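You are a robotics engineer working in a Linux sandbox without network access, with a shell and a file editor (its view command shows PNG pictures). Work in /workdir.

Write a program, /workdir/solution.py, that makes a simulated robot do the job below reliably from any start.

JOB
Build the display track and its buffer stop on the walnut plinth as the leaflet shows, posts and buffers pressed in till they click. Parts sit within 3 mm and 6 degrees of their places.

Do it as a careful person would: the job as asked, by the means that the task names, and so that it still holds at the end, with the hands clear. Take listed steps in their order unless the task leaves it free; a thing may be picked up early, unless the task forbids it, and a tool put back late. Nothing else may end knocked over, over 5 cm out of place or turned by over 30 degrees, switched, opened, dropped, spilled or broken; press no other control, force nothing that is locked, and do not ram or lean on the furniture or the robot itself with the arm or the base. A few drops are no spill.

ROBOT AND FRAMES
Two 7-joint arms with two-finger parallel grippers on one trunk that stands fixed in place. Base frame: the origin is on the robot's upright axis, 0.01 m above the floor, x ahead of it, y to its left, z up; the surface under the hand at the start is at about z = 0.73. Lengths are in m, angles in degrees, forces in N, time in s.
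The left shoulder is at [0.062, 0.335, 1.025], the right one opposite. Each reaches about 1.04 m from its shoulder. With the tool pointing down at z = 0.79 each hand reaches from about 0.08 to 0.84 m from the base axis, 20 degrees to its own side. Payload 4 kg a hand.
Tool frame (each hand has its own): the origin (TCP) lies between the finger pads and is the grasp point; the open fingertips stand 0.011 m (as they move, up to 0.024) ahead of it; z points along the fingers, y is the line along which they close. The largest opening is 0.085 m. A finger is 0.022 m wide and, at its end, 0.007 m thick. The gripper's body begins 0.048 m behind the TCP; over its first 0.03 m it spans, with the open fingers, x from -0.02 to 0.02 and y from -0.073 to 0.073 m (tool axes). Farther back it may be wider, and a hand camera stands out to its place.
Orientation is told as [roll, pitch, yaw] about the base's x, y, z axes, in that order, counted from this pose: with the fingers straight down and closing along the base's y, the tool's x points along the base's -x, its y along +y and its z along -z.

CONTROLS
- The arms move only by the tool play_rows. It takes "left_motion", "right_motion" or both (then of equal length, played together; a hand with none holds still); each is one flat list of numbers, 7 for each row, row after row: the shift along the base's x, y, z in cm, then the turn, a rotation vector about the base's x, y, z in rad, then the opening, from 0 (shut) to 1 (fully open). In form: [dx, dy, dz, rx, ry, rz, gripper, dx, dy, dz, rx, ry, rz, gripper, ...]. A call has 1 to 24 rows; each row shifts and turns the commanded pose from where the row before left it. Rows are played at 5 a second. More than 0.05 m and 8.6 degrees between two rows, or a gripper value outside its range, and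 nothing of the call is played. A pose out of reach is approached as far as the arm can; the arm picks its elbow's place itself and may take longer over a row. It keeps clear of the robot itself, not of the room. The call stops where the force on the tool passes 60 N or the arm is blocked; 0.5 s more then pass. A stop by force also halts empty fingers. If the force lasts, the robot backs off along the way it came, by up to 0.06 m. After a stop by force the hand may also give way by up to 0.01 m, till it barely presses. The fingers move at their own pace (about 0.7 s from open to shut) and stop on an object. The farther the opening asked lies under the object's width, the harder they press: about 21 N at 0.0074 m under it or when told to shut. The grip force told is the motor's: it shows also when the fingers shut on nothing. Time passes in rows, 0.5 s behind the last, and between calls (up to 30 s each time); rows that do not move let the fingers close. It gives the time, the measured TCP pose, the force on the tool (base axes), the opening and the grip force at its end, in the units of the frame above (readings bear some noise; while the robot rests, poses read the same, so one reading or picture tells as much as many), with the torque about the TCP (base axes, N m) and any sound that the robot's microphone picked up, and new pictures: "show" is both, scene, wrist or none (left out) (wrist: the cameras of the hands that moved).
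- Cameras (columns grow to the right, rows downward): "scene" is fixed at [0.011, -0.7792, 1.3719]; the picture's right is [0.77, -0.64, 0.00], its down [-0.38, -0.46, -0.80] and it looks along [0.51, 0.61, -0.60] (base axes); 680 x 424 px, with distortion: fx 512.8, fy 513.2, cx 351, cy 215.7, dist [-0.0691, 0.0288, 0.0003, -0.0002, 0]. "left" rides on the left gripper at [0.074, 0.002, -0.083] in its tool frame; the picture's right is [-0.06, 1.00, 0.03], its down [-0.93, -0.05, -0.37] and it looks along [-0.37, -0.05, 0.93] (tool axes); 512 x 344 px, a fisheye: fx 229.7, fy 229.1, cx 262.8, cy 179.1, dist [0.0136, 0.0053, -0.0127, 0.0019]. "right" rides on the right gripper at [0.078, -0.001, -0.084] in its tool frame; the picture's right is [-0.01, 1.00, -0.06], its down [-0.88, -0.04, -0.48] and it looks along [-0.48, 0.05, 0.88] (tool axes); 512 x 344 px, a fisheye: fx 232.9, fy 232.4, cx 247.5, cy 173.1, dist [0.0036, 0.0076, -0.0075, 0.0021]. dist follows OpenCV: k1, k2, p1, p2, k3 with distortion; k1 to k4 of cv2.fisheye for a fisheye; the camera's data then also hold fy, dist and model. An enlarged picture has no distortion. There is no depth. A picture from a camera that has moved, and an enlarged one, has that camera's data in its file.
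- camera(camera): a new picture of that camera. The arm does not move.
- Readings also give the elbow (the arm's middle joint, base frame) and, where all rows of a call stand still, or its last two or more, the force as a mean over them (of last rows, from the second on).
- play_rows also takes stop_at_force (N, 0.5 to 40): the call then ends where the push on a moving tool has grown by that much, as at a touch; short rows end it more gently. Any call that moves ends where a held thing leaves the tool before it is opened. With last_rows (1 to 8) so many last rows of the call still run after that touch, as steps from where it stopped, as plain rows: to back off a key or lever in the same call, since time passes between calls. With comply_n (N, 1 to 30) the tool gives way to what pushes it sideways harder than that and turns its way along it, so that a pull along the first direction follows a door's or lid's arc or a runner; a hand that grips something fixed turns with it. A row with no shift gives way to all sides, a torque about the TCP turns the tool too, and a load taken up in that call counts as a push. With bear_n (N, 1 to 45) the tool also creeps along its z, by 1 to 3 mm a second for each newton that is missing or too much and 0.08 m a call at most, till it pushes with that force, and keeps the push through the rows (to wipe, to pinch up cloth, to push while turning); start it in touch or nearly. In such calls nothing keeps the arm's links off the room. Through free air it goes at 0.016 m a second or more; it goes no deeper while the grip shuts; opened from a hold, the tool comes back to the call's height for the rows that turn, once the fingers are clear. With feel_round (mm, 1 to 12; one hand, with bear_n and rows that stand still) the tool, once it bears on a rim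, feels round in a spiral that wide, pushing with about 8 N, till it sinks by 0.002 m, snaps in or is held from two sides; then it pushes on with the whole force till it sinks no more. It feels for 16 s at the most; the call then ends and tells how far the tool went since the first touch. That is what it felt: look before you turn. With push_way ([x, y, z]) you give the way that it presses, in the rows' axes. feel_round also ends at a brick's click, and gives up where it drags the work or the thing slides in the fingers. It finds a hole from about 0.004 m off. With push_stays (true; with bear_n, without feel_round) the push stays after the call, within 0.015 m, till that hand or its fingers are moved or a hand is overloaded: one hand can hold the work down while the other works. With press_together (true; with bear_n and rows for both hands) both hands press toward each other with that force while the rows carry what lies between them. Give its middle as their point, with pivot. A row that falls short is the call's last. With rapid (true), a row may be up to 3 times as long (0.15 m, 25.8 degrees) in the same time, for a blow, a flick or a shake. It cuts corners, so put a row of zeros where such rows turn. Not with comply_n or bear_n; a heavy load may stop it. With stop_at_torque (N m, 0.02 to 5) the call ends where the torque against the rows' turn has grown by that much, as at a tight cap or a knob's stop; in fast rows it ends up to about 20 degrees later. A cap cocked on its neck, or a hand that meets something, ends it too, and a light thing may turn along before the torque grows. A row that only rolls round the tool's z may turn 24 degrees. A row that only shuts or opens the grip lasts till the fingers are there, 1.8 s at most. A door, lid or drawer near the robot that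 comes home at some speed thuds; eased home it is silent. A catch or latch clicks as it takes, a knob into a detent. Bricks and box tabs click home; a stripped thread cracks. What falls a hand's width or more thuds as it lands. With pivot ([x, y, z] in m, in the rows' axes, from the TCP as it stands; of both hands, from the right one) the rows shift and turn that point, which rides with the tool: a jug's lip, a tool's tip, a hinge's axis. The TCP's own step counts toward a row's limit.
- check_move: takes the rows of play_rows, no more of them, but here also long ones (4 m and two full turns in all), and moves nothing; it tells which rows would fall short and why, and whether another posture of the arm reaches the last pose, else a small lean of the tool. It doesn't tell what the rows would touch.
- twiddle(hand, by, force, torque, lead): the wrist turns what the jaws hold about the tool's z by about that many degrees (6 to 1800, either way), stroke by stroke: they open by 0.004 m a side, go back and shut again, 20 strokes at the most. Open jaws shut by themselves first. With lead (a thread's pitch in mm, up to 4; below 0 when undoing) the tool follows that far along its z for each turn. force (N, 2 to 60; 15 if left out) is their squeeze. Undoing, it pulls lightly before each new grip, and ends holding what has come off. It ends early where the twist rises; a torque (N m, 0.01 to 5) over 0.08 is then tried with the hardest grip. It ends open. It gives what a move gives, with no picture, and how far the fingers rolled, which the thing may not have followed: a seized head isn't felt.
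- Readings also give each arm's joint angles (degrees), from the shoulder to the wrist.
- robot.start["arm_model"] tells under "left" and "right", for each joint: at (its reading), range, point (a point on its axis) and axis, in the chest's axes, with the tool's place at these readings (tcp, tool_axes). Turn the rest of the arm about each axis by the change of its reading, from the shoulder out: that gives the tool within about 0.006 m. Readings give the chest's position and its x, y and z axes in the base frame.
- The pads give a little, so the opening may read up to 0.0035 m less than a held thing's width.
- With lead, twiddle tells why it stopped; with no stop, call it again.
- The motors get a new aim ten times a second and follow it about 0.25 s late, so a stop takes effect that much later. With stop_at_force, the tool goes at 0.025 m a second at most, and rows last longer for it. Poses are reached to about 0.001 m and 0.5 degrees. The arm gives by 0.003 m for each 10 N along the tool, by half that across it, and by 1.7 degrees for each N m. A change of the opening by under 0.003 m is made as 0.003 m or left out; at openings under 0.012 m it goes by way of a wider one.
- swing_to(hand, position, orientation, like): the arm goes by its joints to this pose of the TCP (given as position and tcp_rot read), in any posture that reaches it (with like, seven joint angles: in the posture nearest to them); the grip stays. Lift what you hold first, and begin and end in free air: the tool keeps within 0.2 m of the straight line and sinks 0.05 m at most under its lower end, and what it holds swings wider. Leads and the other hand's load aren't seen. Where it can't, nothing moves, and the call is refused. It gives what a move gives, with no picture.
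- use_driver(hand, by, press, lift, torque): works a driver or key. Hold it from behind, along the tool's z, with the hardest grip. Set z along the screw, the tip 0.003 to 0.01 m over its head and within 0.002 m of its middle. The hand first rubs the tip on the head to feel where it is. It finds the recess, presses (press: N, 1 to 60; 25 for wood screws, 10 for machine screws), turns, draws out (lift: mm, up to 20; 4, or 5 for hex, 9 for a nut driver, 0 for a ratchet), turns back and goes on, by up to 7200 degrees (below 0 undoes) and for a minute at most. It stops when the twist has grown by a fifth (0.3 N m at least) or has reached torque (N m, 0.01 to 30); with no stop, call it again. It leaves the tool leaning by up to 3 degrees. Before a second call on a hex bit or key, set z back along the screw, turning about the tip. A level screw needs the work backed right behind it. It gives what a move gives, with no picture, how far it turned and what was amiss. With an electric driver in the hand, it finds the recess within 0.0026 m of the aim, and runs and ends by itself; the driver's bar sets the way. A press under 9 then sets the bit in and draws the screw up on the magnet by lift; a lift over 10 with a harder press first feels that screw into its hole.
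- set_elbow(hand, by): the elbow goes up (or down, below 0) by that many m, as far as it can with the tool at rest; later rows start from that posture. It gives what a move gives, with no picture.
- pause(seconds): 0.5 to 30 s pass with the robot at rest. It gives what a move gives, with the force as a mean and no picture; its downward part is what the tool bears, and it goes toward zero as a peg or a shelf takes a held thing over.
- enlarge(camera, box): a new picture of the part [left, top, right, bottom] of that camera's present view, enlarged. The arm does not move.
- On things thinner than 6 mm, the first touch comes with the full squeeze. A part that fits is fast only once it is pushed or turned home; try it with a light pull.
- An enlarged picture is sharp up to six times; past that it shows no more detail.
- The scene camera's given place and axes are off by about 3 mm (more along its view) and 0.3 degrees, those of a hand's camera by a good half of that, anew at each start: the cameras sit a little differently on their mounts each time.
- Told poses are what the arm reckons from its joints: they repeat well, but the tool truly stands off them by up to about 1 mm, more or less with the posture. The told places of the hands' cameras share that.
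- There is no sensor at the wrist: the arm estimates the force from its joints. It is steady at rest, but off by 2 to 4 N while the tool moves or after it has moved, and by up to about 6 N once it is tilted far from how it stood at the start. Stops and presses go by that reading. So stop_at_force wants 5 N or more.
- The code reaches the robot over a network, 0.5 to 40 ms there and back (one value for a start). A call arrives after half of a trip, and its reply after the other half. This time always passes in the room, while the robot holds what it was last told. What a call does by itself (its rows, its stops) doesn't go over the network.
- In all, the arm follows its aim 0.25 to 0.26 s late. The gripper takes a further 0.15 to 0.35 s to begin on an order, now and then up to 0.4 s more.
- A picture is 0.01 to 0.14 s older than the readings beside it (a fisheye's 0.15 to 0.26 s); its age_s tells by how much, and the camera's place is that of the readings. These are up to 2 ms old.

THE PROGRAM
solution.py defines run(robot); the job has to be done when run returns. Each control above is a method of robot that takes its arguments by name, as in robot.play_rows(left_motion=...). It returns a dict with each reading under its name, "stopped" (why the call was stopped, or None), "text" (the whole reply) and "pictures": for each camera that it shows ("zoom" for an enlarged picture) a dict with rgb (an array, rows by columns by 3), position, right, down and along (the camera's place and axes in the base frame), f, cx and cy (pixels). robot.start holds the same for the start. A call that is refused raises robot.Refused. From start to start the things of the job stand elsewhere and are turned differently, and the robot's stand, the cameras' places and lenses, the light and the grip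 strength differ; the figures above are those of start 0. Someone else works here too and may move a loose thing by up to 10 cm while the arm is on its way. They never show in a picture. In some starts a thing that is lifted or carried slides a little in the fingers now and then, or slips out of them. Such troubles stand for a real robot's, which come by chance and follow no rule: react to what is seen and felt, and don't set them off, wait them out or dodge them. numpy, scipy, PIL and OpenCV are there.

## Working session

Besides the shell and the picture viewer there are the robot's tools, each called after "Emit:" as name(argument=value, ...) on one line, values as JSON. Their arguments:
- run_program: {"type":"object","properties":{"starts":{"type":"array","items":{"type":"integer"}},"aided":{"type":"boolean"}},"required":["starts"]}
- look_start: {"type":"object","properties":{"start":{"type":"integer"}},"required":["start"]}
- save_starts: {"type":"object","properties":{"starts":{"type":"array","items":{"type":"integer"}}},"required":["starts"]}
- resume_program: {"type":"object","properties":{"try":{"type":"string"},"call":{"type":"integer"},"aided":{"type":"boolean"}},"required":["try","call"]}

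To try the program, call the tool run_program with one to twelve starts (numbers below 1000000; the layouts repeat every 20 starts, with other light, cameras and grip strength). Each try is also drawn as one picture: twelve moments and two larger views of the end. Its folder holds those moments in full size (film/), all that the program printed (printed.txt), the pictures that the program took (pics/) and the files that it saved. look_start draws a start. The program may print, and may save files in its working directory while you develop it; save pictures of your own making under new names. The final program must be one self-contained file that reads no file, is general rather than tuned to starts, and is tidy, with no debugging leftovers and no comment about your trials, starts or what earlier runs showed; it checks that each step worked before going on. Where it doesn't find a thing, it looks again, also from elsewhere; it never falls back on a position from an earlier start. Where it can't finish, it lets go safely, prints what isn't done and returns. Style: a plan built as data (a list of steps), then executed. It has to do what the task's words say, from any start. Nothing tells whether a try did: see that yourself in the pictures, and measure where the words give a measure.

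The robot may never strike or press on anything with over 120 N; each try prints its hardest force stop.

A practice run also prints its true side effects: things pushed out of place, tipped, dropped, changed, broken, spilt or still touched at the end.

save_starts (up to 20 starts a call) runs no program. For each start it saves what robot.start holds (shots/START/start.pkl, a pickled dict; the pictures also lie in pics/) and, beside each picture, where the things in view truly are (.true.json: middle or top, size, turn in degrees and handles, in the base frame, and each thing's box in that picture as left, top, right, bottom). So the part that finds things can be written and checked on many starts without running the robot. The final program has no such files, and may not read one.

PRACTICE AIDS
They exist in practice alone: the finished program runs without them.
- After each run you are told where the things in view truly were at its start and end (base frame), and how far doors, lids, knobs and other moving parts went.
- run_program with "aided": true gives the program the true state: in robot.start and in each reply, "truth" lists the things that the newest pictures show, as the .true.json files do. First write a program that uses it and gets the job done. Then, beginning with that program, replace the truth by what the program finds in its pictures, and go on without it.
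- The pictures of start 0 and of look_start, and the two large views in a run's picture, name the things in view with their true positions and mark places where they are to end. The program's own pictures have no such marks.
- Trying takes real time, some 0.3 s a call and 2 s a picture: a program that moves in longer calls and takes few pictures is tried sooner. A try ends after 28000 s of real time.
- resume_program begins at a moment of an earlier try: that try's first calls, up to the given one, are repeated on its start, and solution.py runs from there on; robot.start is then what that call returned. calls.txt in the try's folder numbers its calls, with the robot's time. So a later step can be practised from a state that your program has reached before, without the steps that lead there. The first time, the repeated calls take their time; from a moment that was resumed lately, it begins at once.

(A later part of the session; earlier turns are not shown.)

```bash
cd /workdir && cat src/20_vision.py src/30_arm.py
```

```text
# --------------------------------------------------------------------------
# Vision: pictures, and fitting shapes to the edges in them
# --------------------------------------------------------------------------

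@dataclass(eq=False)
class Thing:
    kind: str
    shape: Shape
    pose: np.ndarray

    @property
    def place(self):
        return self.pose[:3, 3]

    @property
    def corners(self):
        return apply(self.pose, self.shape.corners)

    @property
    def middle(self):
        corners = self.shape.corners
        return apply(self.pose, (corners.min(axis=0) + corners.max(axis=0)) / 2)

    def at(self, pose):
        return Thing(self.kind, self.shape, pose)

    def distance(self, points):
        return self.shape.distance(apply(inverse(self.pose), points))

    def hides(self, points, eye, swell):
        back = inverse(self.pose)
        return self.shape.hides(apply(back, points), apply(back, eye), swell)


class Group:
    """Things that move as one, standing in for a shape."""

    def __init__(self, things):
        self.things = things
        self.corners = np.vstack([thing.corners for thing in things])

    def edges(self, eye):
        points, tangents = [], []
        for thing in self.things:
            own_points, own_tangents = thing.shape.edges(apply(inverse(thing.pose), eye))
            points.append(apply(thing.pose, own_points))
            tangents.append(own_tangents @ thing.pose[:3, :3].T)
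        return np.vstack(points), np.vstack(tangents)

    def hides(self, points, eye, swell):
        return np.any([thing.hides(points, eye, swell) for thing in self.things], axis=0)


@dataclass(eq=False)
class Mount:
    """The correction to a hand camera's told pose, in the camera's own frame."""
    offset: np.ndarray = field(default_factory=frame)
    doubt: float = 4 * MM


class View:
    """One picture from a hand camera, with whatever rode on that hand at the time."""

    def __init__(self, picture, mount, riders):
        self.picture, self.mount, self.riders = picture, mount, riders
        axes = np.array([picture["right"], picture["down"], picture["along"]]).T
        self.told = frame(picture["position"], Rotation.from_matrix(axes).as_matrix())
        self.image = picture["rgb"].astype(np.float32)
        self.blurred = lru_cache(maxsize=6)(partial(cv2.GaussianBlur, self.image, (0, 0)))

    @property
    def pose(self):
        return self.told @ self.mount.offset

    @property
    def eye(self):
        return self.pose[:3, 3]

    def project(self, points):
        return lens_project(self.picture, apply(inverse(self.pose), points))

    def frames(self, points, border=3):
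        height, width = self.image.shape[:2]
        pixels = self.project(points)
        ahead = unit(points - self.eye) @ self.pose[:3, 2] > 0.53
        return ahead & np.all((pixels > border) & (pixels < (width - 1 - border, height - 1 - border)), axis=-1)

    def shows(self, points, others=()):
        """Which points lie in the picture with nothing known in front of them."""
        seen = self.frames(points)
        for thing in (*self.riders, *others):
            if seen.any():
                seen[seen] = ~thing.hides(points[seen], self.eye, self.mount.doubt)
        return seen

    def sample(self, points, image=None):
        pixels = self.project(points).astype(np.float32)
        image = self.image if image is None else image
        return cv2.remap(image, pixels, None, cv2.INTER_LINEAR, borderMode=cv2.BORDER_REPLICATE)


def lens_project(lens, points):
    """Pixels of points given in the camera's frame."""
    flat, depth = points[..., :2], points[..., 2:]
    if lens.get("model") == "fisheye":
        off = np.arctan2(np.linalg.norm(flat, axis=-1, keepdims=True), depth)
        flat = unit(flat) * off * (1 + sum(k * off ** (2 * i + 2) for i, k in enumerate(lens["dist"])))
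    else:
        flat = flat / np.maximum(depth, 1e-3)
    return flat * (lens["f"], lens.get("fy", lens["f"])) + (lens["cx"], lens["cy"]) - 0.5


PEAKS = 6


@dataclass
class Probes:
    """Points on a thing's edges, each with the picture's edges found across it and its share in the vote."""
    points: np.ndarray
    normals: np.ndarray
    offsets: np.ndarray
    strengths: np.ndarray
    grain: np.ndarray
    shares: np.ndarray

    @staticmethod
    def joined(sets):
        return Probes(*(np.concatenate(column) for column in zip(*(vars(s).values() for s in sets))))

    def match(self, moved, blur):
        """For probes moved that far along their normals: each one's best edge and how well it is met."""
        misses = (self.offsets - np.float32(moved)[..., None]) / np.float32(np.maximum(blur, self.grain))[:, None]
        weights = self.strengths * np.exp(-0.5 * np.minimum(misses ** 2, 60))
        best = weights.argmax(axis=-1)
        return self.offsets[np.arange(len(self.offsets)), best], np.take_along_axis(weights, best[..., None], -1)[..., 0]


def probe(thing, view, reach, others=()):
    """Looks across each visible edge point of the thing, that far to either side, for edges."""
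    eye = apply(inverse(thing.pose), view.eye)
    points, tangents = thing.shape.edges(eye)
    keep = view.frames(apply(thing.pose, points))
    keep[keep] = ~thing.shape.hides(points[keep], eye, -0.12 * MM)
    points, tangents = apply(thing.pose, points[keep]), tangents[keep] @ thing.pose[:3, :3].T
    normals = np.cross(tangents, unit(points - view.eye))
    keep = view.shows(points, others) & (np.linalg.norm(normals, axis=1) > 0.3)
    points, tangents, normals = points[keep], tangents[keep], unit(normals[keep])
    if not len(points):
        return Probes(points, normals, np.zeros((0, PEAKS)), np.zeros((0, PEAKS)), np.zeros(0), np.zeros(0))
    pixel = np.median(np.linalg.norm(points - view.eye, axis=1)) / view.picture["f"]
    pace = max(0.7 * pixel, reach / 25)
    count = int(max(reach / pace, 4)) + 2
    across = points[:, None] + np.arange(-count, count + 1)[:, None] * pace * normals[:, None]
    image = view.blurred(round(0.5 + 0.4 * pace / pixel, 1))
    shades = np.mean([view.sample(across + k * pace * tangents[:, None], image) for k in (-2, 0, 2)], axis=0)
    shades = 100 * np.log(shades + 50)
    slope = np.linalg.norm(shades[:, 2:] - shades[:, :-2], axis=-1)
    before, here, after = slope[:, :-2], slope[:, 1:-1], slope[:, 2:]
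    peaks = np.where((here > before) & (here >= after), here, 0)
    fine = 0.5 * (after - before) / np.maximum(2 * here - before - after, 1e-6)
    where = (np.arange(2 - count, count - 1) + np.clip(fine, -0.5, 0.5)) * pace
    best = np.argsort(-peaks, axis=1)[:, :PEAKS]
    peaks, where = np.take_along_axis(peaks, best, 1), np.take_along_axis(where, best, 1)
    return Probes(points, normals, np.float32(where), peaks ** 2 / (peaks ** 2 + 6.0 ** 2),
                  np.full(len(points), 1.3 * pace), shares(points, tangents, normals, view.eye, 2.5 * pace))


def shares(points, tangents, normals, eye, width):
    """Edges that fall together in the picture share one vote."""
    near, far = np.nonzero(cdist(unit(points - eye), unit(points - eye)) < 0.02)
    gaps = points[far] - points[near]
    beside = (np.abs(np.sum(gaps * normals[near], axis=1)) < width) & (np.abs(np.sum(normals[far] * normals[near], axis=1)) > 0.95)
    same = beside & (np.linalg.norm(np.cross(gaps, tangents[near]), axis=1) < 0.6 * MM)
    return np.bincount(near, same) / np.bincount(near, beside)


def settle(probes, rates, doubt, blur, tries=1, pull=0.0):
    """Changes of the unknowns that lay the probes on edges: the best one, and up to two rivals.

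    rates tells how each unknown moves each probe, doubt how uncertain each unknown is,
    and pull where its expected value lies.
    """
    rates = rates * doubt
    pull = pull / doubt
    guesses = np.random.default_rng(0).uniform(-1.5, 1.5, (tries, len(doubt)))
    guesses[0] = 0
    for width in blur * np.array([1, 1, 0.7, 0.5, 0.35, 0.25, 0.15, 0]):
        offsets, weights = probes.match(guesses @ rates.T, width)
        weights = 0.2 * weights * probes.shares / np.maximum(width, probes.grain) ** 2
        weighted = weights[:, None, :] * rates.T
        guesses = np.linalg.solve(weighted @ rates + np.eye(len(doubt)),
                                  weighted @ offsets[..., None] + pull[:, None])[..., 0]
    merits = probes.match(guesses @ rates.T, 0)[1] @ probes.shares - 0.5 * ((guesses - pull) ** 2).sum(axis=1)
    kept = []
    for k in np.argsort(-merits):
        distinct = all(np.abs(rates @ (guesses[k] - other)).max() > blur / 2 for other in kept)
        if not kept or len(kept) < 3 and distinct and merits[k] > 0.88 * merits.max():
            kept.append(guesses[k])
    return np.array(kept) * doubt


def motion_rates(probes, centre):
    return np.hstack([probes.normals, np.cross(probes.points - centre, probes.normals)])


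def best_fit(options):
    return max(options, key=lambda option: option[1], default=(None, 0))


def best_few(options):
    return sorted(options, key=lambda option: -option[1])[:3]


def fit(thing, views, doubt, others=(), axes=np.eye(3)):
    """The thing moved onto its edges in the views, and a score from 0 to 1.

    doubt is the uncertainty of its pose, along and about the given axes. The score is made of the
    share of all edges found, and the share found of those that pin down its loosest motion.
    """
    radius = np.linalg.norm(thing.corners - thing.middle, axis=1).max()
    reach = 2 * np.hypot(doubt[:3].max(), radius * doubt[3:].max())
    basis = np.kron(np.eye(2), axes)

    def refine(thing, moved, spans):
        centre = thing.middle
        probes = Probes.joined([probe(thing, view, spans[0], others) for view in views])
        if len(probes.points) < 20:
            return thing, 0.0
        rates = motion_rates(probes, centre) @ basis
        steps = settle(probes, rates, doubt, spans[0] / 4, 60 if spans[0] == reach else 1, -moved)
        things = [thing.at(stepped(frame(centre), basis @ step) @ frame(-centre) @ thing.pose) for step in steps]
        if spans[1:]:
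            return best_fit(refine(thing, moved + step, spans[1:]) for thing, step in zip(things, steps))
        met = probes.match(rates @ steps[0], 0.3 * MM)[1] * probes.shares
        share = met.sum() / probes.shares.sum()
        rates = rates / np.repeat((1, radius), 3)
        weakest = eigvalsh(rates.T * met @ rates + 0.5 * share * np.eye(6), rates.T * probes.shares @ rates + 0.5 * np.eye(6))[0]
        things[0].dbg = share, weakest
        return things[0], (share + weakest) / 2 - 0.004 * np.sum(((moved + steps[0]) / doubt) ** 2)

    return refine(thing, np.zeros(6), (reach, reach / 3, min(reach / 4, 1.2 * MM)))


def calibrate(plinth, scale, views):
    """Corrects the cameras' mounts from views of the plinth; gives the plinth and the kit's scale."""
    mounts = list(dict.fromkeys(view.mount for view in views))
    doubt = np.r_[spread(20, 5), 0.05, np.tile(spread(4, 0.3), len(mounts))]
    for slack in (spread(5, 1), spread(2.5, 0.5), spread(1, 0.3)):
        normal, right, used = np.diag(doubt ** -2), np.zeros(len(doubt)), []
        for view in views:
            seen, score = fit(plinth, [view], slack)
            note("cal", round(score, 2))
            if score < 0.5:
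                continue
            probes = probe(seen, view, 1.2 * MM)
            offsets, weights = probes.match(np.zeros(len(probes.points)), 0.3 * MM)
            expected = apply(plinth.pose @ inverse(seen.pose), probes.points)
            camera = -motion_rates(probes, view.eye) @ np.kron(np.eye(2), view.pose[:3, :3])
            rates = np.column_stack([motion_rates(probes, plinth.place),
                                     np.sum((expected - plinth.place) * probes.normals, axis=1),
                                     *(camera * (mount is view.mount) for mount in mounts)])
            weighted = rates.T * weights * probes.shares / (1.3 * MM) ** 2
            normal += weighted @ rates
            right += weighted @ (offsets + np.sum((probes.points - expected) * probes.normals, axis=1))
            used.append(view.mount)
        change = np.linalg.solve(normal, right)
        scale *= 1 + change[6]
        plinth = Thing("plinth", plinth_shape(scale), stepped(plinth.pose, change))
        for mount, step in zip(mounts, change[7:].reshape(-1, 6)):
            mount.offset = mount.offset @ stepped(frame(), step)
    if min(used.count(mount) for mount in mounts) < 3:
        raise Setback("the plinth was not seen clearly enough")
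    for mount in mounts:
        mount.doubt = 0.7 * MM
    return plinth, scale


# --------------------------------------------------------------------------
# Arms
# --------------------------------------------------------------------------

FULL_OPENING = 85 * MM
ELBOWS = (-45, -65, -25, -5)
JOINT_SLACK = np.array([5, 5, 5, 9, 5, 4, 7])


class Linkage:
    """An arm's kinematics, for postures with the elbow up and somewhat outward."""

    def __init__(self, model, chest):
        axes, points = unit(np.array(model["axis"])), np.array(model["point"]) + chest
        self.limits = np.array(model["range"])
        self._set_joints(axes, points)
        links = self.links(-np.array(model["at"]))
        self._set_joints(np.einsum("jab,jb->ja", links[:, :3, :3], axes),
                         np.array([apply(link, point) for link, point in zip(links, points)]))
        self.tool = links[6] @ frame(np.array(model["tcp"]) + chest, np.array(model["tool_axes"]).T)
        self.shoulder = self.points[1]
        self.span = np.linalg.norm(self.points[5] - self.shoulder)

    def _set_joints(self, axes, points):
        self.axes, self.points = axes, points
        self.twists = np.zeros((7, 4, 4))
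        self.twists[:, :3, :3] = np.cross(np.eye(3), axes[:, None])
        self.twists[:, :3, 3] = np.cross(points, axes)

    def links(self, joints):
        """How far each link has moved from the straight arm."""
        radians = np.radians(joints)[..., None, None]
        links = np.eye(4) + np.sin(radians) * self.twists + (1 - np.cos(radians)) * (self.twists @ self.twists)
        for j in range(1, 7):
            links[..., j, :, :] = links[..., j - 1, :, :] @ links[..., j, :, :]
        return links

    def wrist(self, pose):
        return apply(pose @ inverse(self.tool), self.points[5])

    def stretch(self, pose):
        return np.linalg.norm(self.wrist(pose) - self.shoulder) / self.span

    def postures(self, pose):
        """The joint angles, well inside their ranges, that give the pose: none or a few sets."""
        if self.stretch(pose) > 0.995:
            return np.zeros((0, 7))
        wrist, free = self.wrist(pose), [0, 1, 3]
        swing = heading(wrist - self.shoulder) * np.sign(self.axes[0, 2])
        joints = np.array([[swing + 0.4 * elbow, 45, elbow, 80, 0, 0, 0] for elbow in ELBOWS], float)
        for _ in range(12):
            links = self.links(joints)
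            points = np.einsum("kjab,jb->kja", links[..., :3, :3], self.points) + links[..., :3, 3]
            miss = wrist - points[:, 5]
            if np.abs(miss).max() < 0.5 * MM:
                break
            axes = np.einsum("kjab,jb->kja", links[..., :3, :3], self.axes)
            rates = np.cross(axes, points[:, 5:6] - points)[:, free]
            change = np.linalg.solve(rates @ rates.transpose(0, 2, 1) + 1e-5 * np.eye(3), rates @ miss[..., None])
            joints[:, free] += np.clip(np.degrees(change[..., 0]), -25, 25)
        basis = np.array([np.cross(self.axes[5], self.axes[4]), self.axes[5], self.axes[4]])
        rest = basis @ links[:, 3, :3, :3].transpose(0, 2, 1) @ pose[:3, :3] @ self.tool[:3, :3].T @ basis.T
        joints[:, 4:] = Rotation.from_matrix(rest).as_euler("ZYZ", degrees=True)
        joints[:, 6] *= np.sign(self.axes[4] @ self.axes[6])
        inside = (joints > self.limits[:, 0] + JOINT_SLACK) & (joints < self.limits[:, 1] - JOINT_SLACK)
        return joints[inside.all(axis=1) & (np.linalg.norm(miss, axis=1) < 2 * MM)]


class Arm:
    """One arm with its gripper and camera."""

    def __init__(self, robot, hand):
        self.robot, self.hand = robot, hand
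        self.side = 1 if hand == "left" else -1
        self.linkage = Linkage(robot.start["arm_model"][hand], np.array(robot.start["chest position"]))
        self.reading = robot.start
        self.aim = self.pose
        self.jaws = min(self.width, FULL_OPENING)
        self.mount = Mount()
        self.lens = robot.start["pictures"][hand]
        self.camera = inverse(self.pose) @ View(self.lens, self.mount, []).told
        self.wrist_shape = wrist_shape(self.camera[:3, 3])
        self.load = None
        self.dropped = None
        self.steady = True
        self.clicks = 0
        self.snags = []

    @property
    def pose(self):
        tilt = Rotation.from_euler("xyz", self.reading[self.hand + "_tcp_rot"], degrees=True)
        return frame(self.reading[self.hand + "_position"], tilt.as_matrix()) @ FINGERS_DOWN

    @property
    def width(self):
        return self.reading[self.hand + "_gripper_width"]

    @property
    def grip(self):
        return self.reading[self.hand + "_grip_force"]

    @property
    def joints(self):
        return np.array(self.reading[self.hand + "_joint angles"])

    def fingers(self, pose, opening):
        return Thing("fingers", finger_shape(max(0, round(opening / MM))), pose)

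    def body(self, pose, opening):
        return [self.fingers(pose, opening), Thing("wrist", self.wrist_shape, pose)]

    def carried(self, pose):
        """The load, which is kept in the tool frame, as it stands with the tool at that pose."""
        return [self.load.at(pose @ self.load.pose)] if self.load else []

    def _rows(self, steps):
        return {self.hand + "_motion": [float(value) for step in steps
                                        for value in (*step[:3] * 100, *step[3:], self.jaws / FULL_OPENING)]}

    def call(self, control, **arguments):
        try:
            reply = getattr(self.robot, control)(**arguments)
        except self.robot.Refused as refusal:
            raise Setback(f"{control} was refused: {refusal}") from refusal
        self.clicks += any(sound in reply["text"].partition("heard:")[2] for sound in ("snap", "click"))
        return reply

    def play(self, steps, **options):
        """Plays the steps; tells whether they all ran."""
        for first in range(0, len(steps), 24):
            batch = steps[first:first + 24]
            self.reading = self.call("play_rows", **self._rows(batch), **options)
            stopped = self.reading["stopped"]
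            self.steady = not (np.any(batch[-2:]) or stopped)
            for step in batch:
                self.aim = self.pose if stopped else stepped(self.aim, step)
            if self.load and (self.width < 3 * MM or "left the tool" in (stopped or "")):
                self.dropped, self.load = self.carried(self.pose)[0], None
                raise Setback(f"the {self.dropped.kind} slipped out of the fingers")
            distance, degrees = apart(self.pose, self.aim)
            if stopped or distance > 15 * MM or degrees > 6:
                self.aim = self.pose
                return False
        return True

    def steps_through(self, poses, stride, twist=8.0):
        steps = []
        for start, end in zip([self.aim, *poses], poses):
            length, degrees = apart(start, end)
            count = int(max(length / stride, degrees / twist)) + 1
            steps += [step_between(start, end) / count] * count
        return steps

    def move(self, *poses, stride=35 * MM, rest=2, **options):
        return self.play(self.steps_through(poses, stride) + [np.zeros(6)] * rest, **options)

    def nudge(self, goal, about=None, **options):
        """Makes up what the readings say is missing to a near goal, for a point that rides with the tool.

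        A small lean is left alone: the wrist would stick and throw the tool off sideways.
        """
        about = goal[:3, 3] if about is None else about
        spin = step_between(self.pose, goal)[3:]
        if angle(self.pose[:3, 2], goal[:3, 2]) < 0.8:
            spin = (spin @ goal[:3, 2]) * goal[:3, 2]
        reached = stepped(self.pose, np.r_[0, 0, 0, spin])
        shift = about - apply(reached @ inverse(goal), about)
        return self.move(stepped(self.aim, np.r_[shift, spin]), **options)

    def can_follow(self, poses):
        poses = thinned(poses, 24)
        steps = [step_between(a, b) for a, b in zip([self.aim, *poses], poses)]
        return "fall short" not in self.call("check_move", **self._rows(steps))["text"]

    def set_jaws(self, opening):
        opening = float(np.clip(opening, 0, FULL_OPENING))
        if opening != self.jaws:
            self.jaws = opening
            self.play([np.zeros(6)] * (4 + int(abs(opening - self.width) / (25 * MM))))

    def swing(self, pose):
        """Goes to the pose by the joints, into a posture with the elbow up and out."""
        like = {"like": joints.tolist() for joints in self.linkage.postures(pose)[:1]}
        tilt = Rotation.from_matrix((pose @ FINGERS_DOWN)[:3, :3]).as_euler("xyz", degrees=True)
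        self.reading = self.call("swing_to", hand=self.hand, position=pose[:3, 3].tolist(), orientation=tilt.tolist(), **like)
        self.aim, self.steady = self.pose if self.reading["stopped"] else pose, False

    def pixels(self, points):
        return lens_project(self.lens, apply(inverse(self.pose @ self.camera @ self.mount.offset), points))

    def look(self, points=None):
        """A picture from this hand once it is at rest: the whole view, or enlarged round the points."""
        if not self.steady:
            self.play([np.zeros(6)] * 2)
        if points is None:
            picture = self.call("camera", camera=self.hand)["pictures"][self.hand]
        else:
            pixels, size = self.pixels(points), np.array(self.lens["rgb"].shape[1::-1])
            low, high = pixels.min(axis=0), pixels.max(axis=0)
            pad = np.maximum(8, (np.array([88, 40]) - (high - low)) / 2)
            rim = np.array([0.13 * size[0], 0])
            box = np.r_[np.clip(low - pad, rim, size - rim - 40), np.clip(high + pad, rim + 40, size - rim)]
            picture = self.call("enlarge", camera=self.hand, box=[int(edge) for edge in box])["pictures"]["zoom"]
        return View(picture, self.mount, [self.fingers(self.pose, self.width)])
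```

```bash
cd /workdir && cat src/40_bench.py src/50_planner.py
```

```text
# --------------------------------------------------------------------------
# The bench: what is known to stand where
# --------------------------------------------------------------------------

SLAB = Shape().block((0, 2000), (-1500, 1500), (-1000, 0))


class Bench:
    """The plinth with what is built on it, the loose parts, and everything that must be left alone."""

    def __init__(self, plinth, scale):
        self.plinth, self.scale = plinth, scale
        self.height = plinth.place[2] - 20 * MM * scale
        self.upright = plinth.pose[:3, 2]
        self.shapes = {name: kind.shape(scale) for name, kind in KINDS.items()}
        self.table = None
        self.fixtures = {}
        self.loose = []
        self.built = {}
        self.last_seen = {}

    def sized(self, drawn):
        return frame(drawn[:3, 3] * self.scale * MM, drawn[:3, :3])

    def add(self, thing):
        """Notes a thing, unless something else is known to be in its place."""
        core = apply(thing.pose, thing.shape.core())
        if np.mean(np.min([other.distance(core) for other in self.things()], axis=0) < 0) > 0.15:
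            return
        if KINDS[thing.kind].pinches:
            self.loose.append(thing)
        else:
            self.fixtures[thing.kind] = thing

    def lose(self, part):
        """Notes that a part is no longer where it was thought to be, but probably near there."""
        self.loose = [other for other in self.loose if other is not part]
        self.last_seen[part.kind] = np.r_[part.middle[:2], self.height]

    def missing(self):
        """How many things of each kind are not accounted for."""
        return Counter([step.kind for step in PLAN] + ["holder", "rest"]) - Counter(t.kind for t in self.things())

    def slots(self, kind):
        """Things of that kind as they would stand in their stand."""
        stand, poses = SLOTS.get(kind, (None, []))
        return [Thing(kind, self.shapes[kind], self.fixtures[stand].pose @ self.sized(pose))
                for pose in poses if stand in self.fixtures]

    def seat(self, step):
        """Where the step's part belongs, given where the plinth or the part that takes it stands."""
        seat = self.plinth.pose @ self.sized(step.seat)
        if step.into:
            seat = self.part(step.into.name).pose @ inverse(self.seat(step.into)) @ seat
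        return seat

    def way(self, step):
        return self.seat(step)[:3, :3] @ step.seat[:3, :3].T @ step.way

    def seated(self, step, short=0.0):
        """The step's part as it stands in its seat, or that far short of it."""
        return Thing(step.kind, self.shapes[step.kind], shifted(self.seat(step), -short * self.way(step)))

    def part(self, name):
        return self.built[name].at(self.plinth.pose @ self.built[name].pose)

    def mount(self, name, part):
        self.built[name] = part.at(inverse(self.plinth.pose) @ part.pose)

    def work(self, but=None):
        """The plinth and what is built on it as one thing, standing flat on the table."""
        up = self.plinth.pose[:3, 2]
        pose = turned(self.plinth.pose, np.cross(up, self.upright), angle(up, self.upright))
        pose[2, 3] = self.height + 20 * MM * self.scale
        parts = [part for name, part in self.built.items() if name != but]
        return Thing("work", Group([self.plinth.at(frame()), *parts]), pose)

    def things(self, but=None):
        things = [self.plinth, *map(self.part, self.built), *self.fixtures.values(), *self.loose]
        return [thing for thing in things if thing is not but]

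    def spot(self, depth, aside):
        """The place on the table that far from its front and that far to the left of the plinth's middle."""
        middle = apply(inverse(self.table.pose), self.plinth.place)[1]
        return apply(self.table.pose, np.array([depth, middle + aside, 0]))

    def free_spots(self, part):
        """A few places with room for the part, well away from the table's edges; the best first."""
        spots = np.array([self.spot(x, y) for x in np.arange(0.08, 0.36, 0.02) for y in np.arange(-0.36, 0.35, 0.02)])
        gaps = [thing.distance(spots + 5 * MM * Z) for thing in self.things(but=part)]
        gaps = np.min(gaps + [-self.table.distance(spots - 0.1 * Z)], axis=0) - KINDS[part.kind].length * MM / 2
        merits = np.minimum(gaps, 45 * MM) - 0.15 * np.linalg.norm(spots[:, :2] - (0.45, 0), axis=1)
        chosen = []
        for spot in spots[np.argsort(-merits)]:
            if all(np.linalg.norm(spot - other) > 0.12 for other in chosen):
                chosen.append(spot)
        return chosen[:4]

    def room(self, but=None, extra=()):
        """Everything a hand has to keep off, with a wall right behind the table."""
        wall = Thing("wall", SLAB, self.table.pose @ frame((TABLE.corners[:, 0].max() + 20 * MM, 0.5, 1)))
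        table = Thing("table", SLAB, frame((0, 0, self.height)))
        return Room([table, wall, *self.things(but), *extra])


class Room:
    """Things to keep clear of."""
    PLENTY = 20 * MM

    def __init__(self, things):
        self.things = things
        self.low = np.array([thing.corners.min(axis=0) for thing in things])
        self.high = np.array([thing.corners.max(axis=0) for thing in things])

    def gap_to(self, points, most=PLENTY, least=0):
        """The points' clearance; it is exact only between least and most."""
        near = np.all((points.min(axis=0) < self.high + most) & (points.max(axis=0) > self.low - most), axis=1)
        for k in np.flatnonzero(near):
            close = points[points[:, 2] < self.high[k, 2] + most]
            close = close[np.all((close > self.low[k] - most) & (close < self.high[k] + most), axis=1)]
            if len(close):
                most = min(most, self.things[k].distance(close).min())
            if most < least:
                break
        return most

    def gap(self, arm, pose, opening, load=None):
        """The clearance of the arm and its load with the tool at that pose, up to PLENTY."""
        fingers, wrist = arm.body(pose, opening)
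        gap = self.gap_to(apply(pose, fingers.shape.skin(4 * MM)))
        if gap > 0:
            gap = min(gap, self.gap_to(apply(pose, wrist.shape.skin(10 * MM)), 24 * MM) - 4 * MM)
        if gap > 0:
            forearm = np.linspace(arm.linkage.wrist(pose), arm.linkage.shoulder, 15)
            gap = min(gap, self.gap_to(forearm, 70 * MM) - 50 * MM)
        if gap > 0 and load:
            gap = self.gap_to(apply(pose @ load.pose, load.shape.skin(4 * MM)), gap)
        return gap


# --------------------------------------------------------------------------
# Planning: routes, grasps and handovers
# --------------------------------------------------------------------------

STAND_OFF = 45 * MM
PICK_SLACKS, PUT_SLACKS = (14, 9, 5), (7,)
EASY_LEAN, STEEP_LEAN = 47, 70
DETOURS = [(0, 0), (0, 40), (50, 40), (0, 90), (90, 90), (170, 90), (60, 180), (200, 200)]


def glide(start, end, long_way=False, stride=15 * MM, twist=6):
    """Poses from start to end; the tool leans the short way and rolls either way."""
    axis, lean = np.cross(start[:3, 2], end[:3, 2]), angle(start[:3, 2], end[:3, 2])
    roll = heading(turned(start, axis, lean)[:3, :3].T @ end[:3, 0])
    roll -= np.copysign(360, roll) * long_way
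    shift = end[:3, 3] - start[:3, 3]
    count = int(max(np.linalg.norm(shift) / stride, np.hypot(lean, roll) / twist)) + 1
    return [shifted(turned(start, axis, lean * t) @ turn(Z, roll * t), shift * t)
            for t in np.arange(1, count + 1) / count]


def followable(arm, poses):
    """Whether the arm can pass through the poses without winding its wrist past the end of its range."""
    rolls = arm.joints[6:]
    for pose in poses:
        options = arm.linkage.postures(pose)[:, 6]
        rolls = options[np.any(np.abs(options[:, None] - rolls) < 90, axis=1)]
        if not len(rolls):
            return False
    return True


def routes(arm, room, goal):
    """Free ways to the goal as lists of poses: first those well within the joints' ranges, the direct ones first."""
    start, opening = arm.aim, arm.width
    margin = min(15 * MM, *(room.gap(arm, pose, opening, arm.load) - 2 * MM for pose in (start, goal)))
    for easy, (back, up), long_way in itertools.product((True, False), DETOURS, (False, True)):
        first, last = (shifted(pose, np.array([-back, 0, up]) * MM) for pose in (start, goal))
        for via, pose in ((first, start), (last, goal)):
            via[0, 3] = max(via[0, 3], min(pose[0, 3], 0.3))
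            via[2, 3] = max(pose[2, 3], min(start[2, 3], goal[2, 3]) + up * MM)
        legs = [(start, first, False), (first, last, long_way), (last, goal, False)]
        legs = [leg for leg in legs if leg[2] or not np.allclose(leg[0], leg[1])]
        if (followable(arm, [pose for leg in legs for pose in glide(*leg, 80 * MM, 25)]) == easy
                and all(room.gap(arm, pose, opening, arm.load) > margin for leg in legs for pose in glide(*leg))):
            yield [pose for leg in legs for pose in (leg[0], *glide(*leg, 34 * MM, 7.5))][1:] or [goal]


def backed(pose, distance=STAND_OFF):
    return pose @ frame(-distance * Z)


@dataclass(eq=False)
class Grasp:
    """The tool's pose in a part's frame, the width between the pads, and how awkward a hold it is."""
    tool: np.ndarray
    width: float
    cost: float


@lru_cache(maxsize=None)
def grasps(kind, scale):
    found = []
    for rank, pinch in enumerate(KINDS[kind].pinches):
        forward = -Z if pinch.axis is not Z else -X
        base = frame(axes=np.column_stack([np.cross(pinch.axis, forward), pinch.axis, forward]))
        for spot, pitch, flip, bite in itertools.product(pinch.spots, range(0, 360, 15), (0, 180), pinch.bites):
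            tool = frame(np.array(spot) * scale * MM) @ base @ turn(Y, pitch) @ turn(Z, flip)
            width = pinch.width * scale * MM
            cost = 40 * rank + 0.5 * np.linalg.norm(np.subtract(spot, pinch.spots[0])) + 2.5 * (pinch.bites[0] - bite)
            found.append(Grasp(backed(tool, fingertip(width) - bite * scale * MM), width, cost))
    return found


@dataclass(eq=False)
class Hold:
    """An arm with a grasp on a part, which is taken as spun about its axis, and how far the jaws may open."""
    arm: Arm
    grasp: Grasp
    spin: np.ndarray
    opening: float
    cost: float

    def tool(self, pose):
        return pose @ self.spin @ self.grasp.tool

    def twins(self, spins):
        """The same hold, told for each of the spins that leave the part unchanged."""
        return [replace(self, grasp=replace(self.grasp, tool=turn(Z, spin) @ self.grasp.tool), spin=self.spin @ turn(Z, -spin))
                for spin in spins]


def strain(arm, poses):
    """How near the arm comes to poses that failed it and to the ends of its ranges; infinite beyond those."""
    postures = [arm.linkage.postures(pose) for pose in poses]
    if not all(map(len, postures)) or np.ptp([joints[0, 6] for joints in postures]) > 90:
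        return np.inf
    stretch = max(map(arm.linkage.stretch, poses))
    snags = sum(np.all(np.less(apart(poses[0], snag), (60 * MM, 12))) for snag in arm.snags)
    return (40 * snags + 300 * max(0, stretch - 0.95) + 0.3 * max(0, abs(postures[0][0, 6]) - 140)
            + 3 * (len(ELBOWS) - min(map(len, postures))) + 30 * max(0, -arm.side * poses[0][1, 3]))


def holds(arm, room, pose, choice, slacks, kind, most_lean):
    """The ways in which the arm can reach a part at that pose; the best for each grasp of the choice."""
    best = {}
    spins = [turn(Z, spin) for spin in KINDS[kind].spins]
    for grasp, spin in itertools.product(choice, spins):
        tool = pose @ spin @ grasp.tool
        if -tool[2, 2] < np.cos(np.radians(most_lean)) or abs(tool[2, 1]) > most_lean / 150:
            continue
        cost = grasp.cost + 0.4 * angle(tool[:3, 2], -Z) + 20 * abs(tool[2, 1])
        if grasp in best and best[grasp].cost <= cost or arm.linkage.stretch(tool) > 0.99:
            continue
        for slack in slacks:
            opening = grasp.width + slack * MM
            if room.gap(arm, tool, opening) > 1.2 * MM:
                cost += 1.5 * (slacks[0] - slack) + strain(arm, [tool, backed(tool), shifted(tool, STAND_OFF * Z)])
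                clear = min(room.gap(arm, backed(tool, d), opening) - d / 15 for d in (15 * MM, STAND_OFF)) > 0
                if clear and cost < (best[grasp].cost if grasp in best else np.inf):
                    best[grasp] = Hold(arm, grasp, spin, opening, cost)
                break
    return best


def plan_poke(arms, room, point):
    """An arm and a tool pose that set the shut fingertips on a point from above."""
    options = []
    for arm, yaw, lean in itertools.product(arms, range(0, 360, 30), (0, -15, 15, -30, 30)):
        tip = np.array([11 * MM * np.sign(lean), 0, fingertip(0)])
        tool = frame(point) @ turn(Z, yaw) @ turn(Y, -lean) @ FINGERS_DOWN @ frame(-tip)
        if room.gap(arm, shifted(tool, 5 * MM * Z), 0) > 3 * MM:
            options.append((abs(lean) + strain(arm, [tool, backed(tool)]) + 0.02 * apart(arm.pose, tool)[1]
                            + 20 * apart(arm.pose, tool)[0], arm, tool))
    return cheapest(options, "no hand can reach there")


def plan_vantage(arms, room, target, offset):
    """An arm and a tool pose from which its camera sees the target, from about that offset."""
    options = []
    for arm, pull, yaw in itertools.product(arms, (0, 0.06, 0.12, 0.2), range(0, 360, 30)):
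        eye = target + offset + pull * unit((np.array([0.35, 0.3 * arm.side, 0]) - target - offset) * (1, 1, 0))
        tool = turn(Z, yaw) @ FINGERS_DOWN
        sight = tool[:3, :3] @ (Z - 0.15 * X)
        tool = turned(tool, np.cross(sight, target - eye), angle(sight, target - eye))
        tool = shifted(tool, eye - apply(tool, arm.camera[:3, 3]))
        cost = 300 * pull + strain(arm, [tool]) + 0.05 * apart(arm.pose, tool)[1] + 20 * apart(arm.pose, tool)[0]
        if cost < min([np.inf] + [option[0] for option in options]) and room.gap(arm, tool, FULL_OPENING) > 15 * MM:
            options.append((cost, arm, tool))
    return cheapest(options, "no hand can look there")


def within_reach(arm, room, wish, target):
    """A free pose that the arm reaches, from which the target looks much as from the wished one."""
    across = np.cross(Z, arm.linkage.shoulder - target)
    poses = [(lean + 0.4 * abs(roll), turned(wish @ turn(Z, roll), across, lean, target))
             for lean, roll in itertools.product(range(0, 50, 8), (0, -20, 20))]
    return cheapest([(cost + strain(arm, [pose]), pose) for cost, pose in poses
                     if room.gap(arm, pose, FULL_OPENING) > 18 * MM], "the hand cannot get there")[0]


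def cheapest(options, complaint):
    cost, *choice = min(options, key=lambda option: option[0], default=[np.inf])
    if cost == np.inf:
        raise Setback(complaint)
    return choice


def leave_room(giver, taker):
    """Whether two holds leave each other room on one part."""
    giving = Room(giver.arm.body(giver.grasp.tool, giver.grasp.width + 12 * MM))
    return all(giving.gap_to(apply(piece.pose, piece.shape.skin(10 * MM)), 9 * MM, 8 * MM) > 8 * MM
               for back in (0, 20 * MM, STAND_OFF)
               for piece in taker.arm.body(backed(taker.grasp.tool, back), taker.grasp.width + 16 * MM))


def meeting(room, part, giver, taker, place):
    """A pose at that place for a part that passes from one hold to the other, or None."""
    first, second = giver.grasp.tool[:3, 2], taker.grasp.tool[:3, 2]
    left, up = unit(second - first) * giver.arm.side, -unit(first + second)
    level = frame(axes=np.array([np.cross(left, up), left, up])) @ frame(-part.at(frame()).middle)
    options = []
    for yaw, pitch in itertools.product((0, -20, 20, -40, 40), (0, -25, 25, -55, 55, -85, 85)):
        pose = frame(place) @ turn(Z, yaw) @ turn(Y, pitch) @ level
        tools = [(hold.arm, pose @ hold.grasp.tool) for hold in (giver, taker)]
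        cost = 0.2 * (abs(yaw) + abs(pitch)) + sum(strain(arm, [tool, backed(tool)]) for arm, tool in tools)
        if cost < 35 and all(room.gap(arm, tool, 40 * MM, part.at(inverse(tool) @ pose)) > 12 * MM for arm, tool in tools):
            options.append((cost, pose))
    return min(options, key=lambda option: option[0])[1] if options else None


@dataclass
class Transfer:
    """A part is picked with one hold and put with another, or with the same.

    It is handed over at the meeting pose, if there is one. It goes to its seat,
    or first to a stopover on the table, where it can be taken anew.
    """
    part: Thing
    pick: Hold
    put: Hold
    meeting: np.ndarray = None
    stopover: np.ndarray = None

    def __lt__(self, other):
        return self.pick.cost + self.put.cost < other.pick.cost + other.put.cost


class TransferPlanner:
    """Finds how one of some like parts can get to a seat, where one of the putters sets it in."""

    def __init__(self, bench, arms, putters, parts, seat, most_lean):
        self.bench, self.arms, self.parts = bench, arms, parts
        self.holds = partial(holds, kind=parts[0].kind, most_lean=most_lean)
        self.every = grasps(parts[0].kind, bench.scale)
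        self.room = bench.room(but=parts[0] if len(parts) == 1 else None)
        self.puts = {arm: self.holds(arm, self.room, seat, self.every, PUT_SLACKS) for arm in putters}

    def picks(self, arm, choice):
        return [(part, pick) for part in self.parts for pick in
                self.holds(arm, self.bench.room(but=part), part.pose, choice, PICK_SLACKS).values()]

    def best(self):
        direct = [Transfer(part, pick, puts[pick.grasp]) for arm, puts in self.puts.items()
                  for part, pick in self.picks(arm, puts)]
        if direct:
            return min(direct)
        picks = [option for arm in self.arms for option in self.picks(arm, self.every)]
        return self.handed_over(picks) or self.by_stopover(picks)

    def handed_over(self, picks):
        picks = [(part, twin) for part, pick in picks for twin in pick.twins(KINDS[part.kind].spins)]
        puts = [put for puts in self.puts.values() for put in puts.values()]
        if not picks or not puts or KINDS[self.parts[0].kind].round:
            return None
        first, second = np.array([pick.grasp.tool for _, pick in picks]), np.array([put.grasp.tool for put in puts])
        cosines = first[:, :3, 2] @ second[:, :3, 2].T
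        fitting = np.argwhere((cosines < 0.57) & (cosines > -0.88) & (cdist(first[:, :3, 3], second[:, :3, 3]) > 40 * MM))
        pairs = sorted(Transfer(*picks[i], puts[j]) for i, j in fitting if picks[i][1].arm is not puts[j].arm)
        pairs = list(itertools.islice((pair for pair in thinned(pairs, 8000) if leave_room(pair.pick, pair.put)), 16))
        spots = [self.bench.spot(0.15, -self.bench.plinth.place[1]), *self.bench.free_spots(self.parts[0])[:2]]
        places = [spot + height * Z for spot in spots for height in (0.075, 0.1)] + [spot + 0.15 * Z for spot in spots]
        for place, pair in itertools.product(places, pairs):
            pair.meeting = meeting(self.room, pair.part, pair.pick, pair.put, place)
            if pair.meeting is not None:
                return pair
        return None

    def by_stopover(self, picks):
        """Sets a part down where it can go straight on to its seat or, failing that, where it lies free."""
        if not picks:
            return None
        part = min(picks, key=lambda option: option[1].cost)[0]
        picks = {arm: {pick.grasp: pick for other, pick in picks if other is part and pick.arm is arm} for arm in self.arms}
        room, fallback = self.bench.room(but=part), None
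        for spot, up, yaw in itertools.product(self.bench.free_spots(part), KINDS[part.kind].ups, range(0, 360, 45)):
            pose = frame(spot + 6 * MM * Z) @ turn(Z, yaw) @ resting(part.shape, up)
            if room.gap_to(apply(pose, part.shape.skin(4 * MM))) < 5 * MM:
                continue
            transfers = [Transfer(part, picks[arm][grasp], put, stopover=pose) for arm in self.arms
                         for grasp, put in self.holds(arm, room, pose, picks[arm], PICK_SLACKS[:1]).items()]
            if transfers and any(self.holds(arm, room, shifted(pose, -6 * MM * Z), puts, PICK_SLACKS[:1])
                                 for arm, puts in self.puts.items()):
                return min(transfers)
            fallback = fallback or min(transfers, default=None)
        return fallback if fallback and apart(fallback.stopover, part.pose)[0] > 40 * MM else None


def plan_drag(bench, part):
    """The level shift that brings a hemmed-in part farthest into the open."""
    room, skin = Room(bench.things(but=part)), apply(part.pose, part.shape.skin(4 * MM))
    waist = np.column_stack([skin[:, :2], np.full(len(skin), part.middle[2])])
    options = []
    for yaw in range(0, 360, 20):
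        for shift in np.outer(np.arange(5, 50, 5) * MM, turn(Z, yaw)[:3, 0]):
            if room.gap_to(skin + shift + 2 * MM * Z, 0, -2 * MM) < -2 * MM:
                break
            brink = max(0, bench.table.distance(part.middle + shift - 0.1 * Z) + 60 * MM)
            away = np.linalg.norm((part.middle + shift)[:2] - (0.45, 0))
            options.append((brink + 0.1 * away - room.gap_to(waist + shift) - 0.15 * np.linalg.norm(shift), shift))
    return cheapest(options, f"the {part.kind} is wedged")[0]
```

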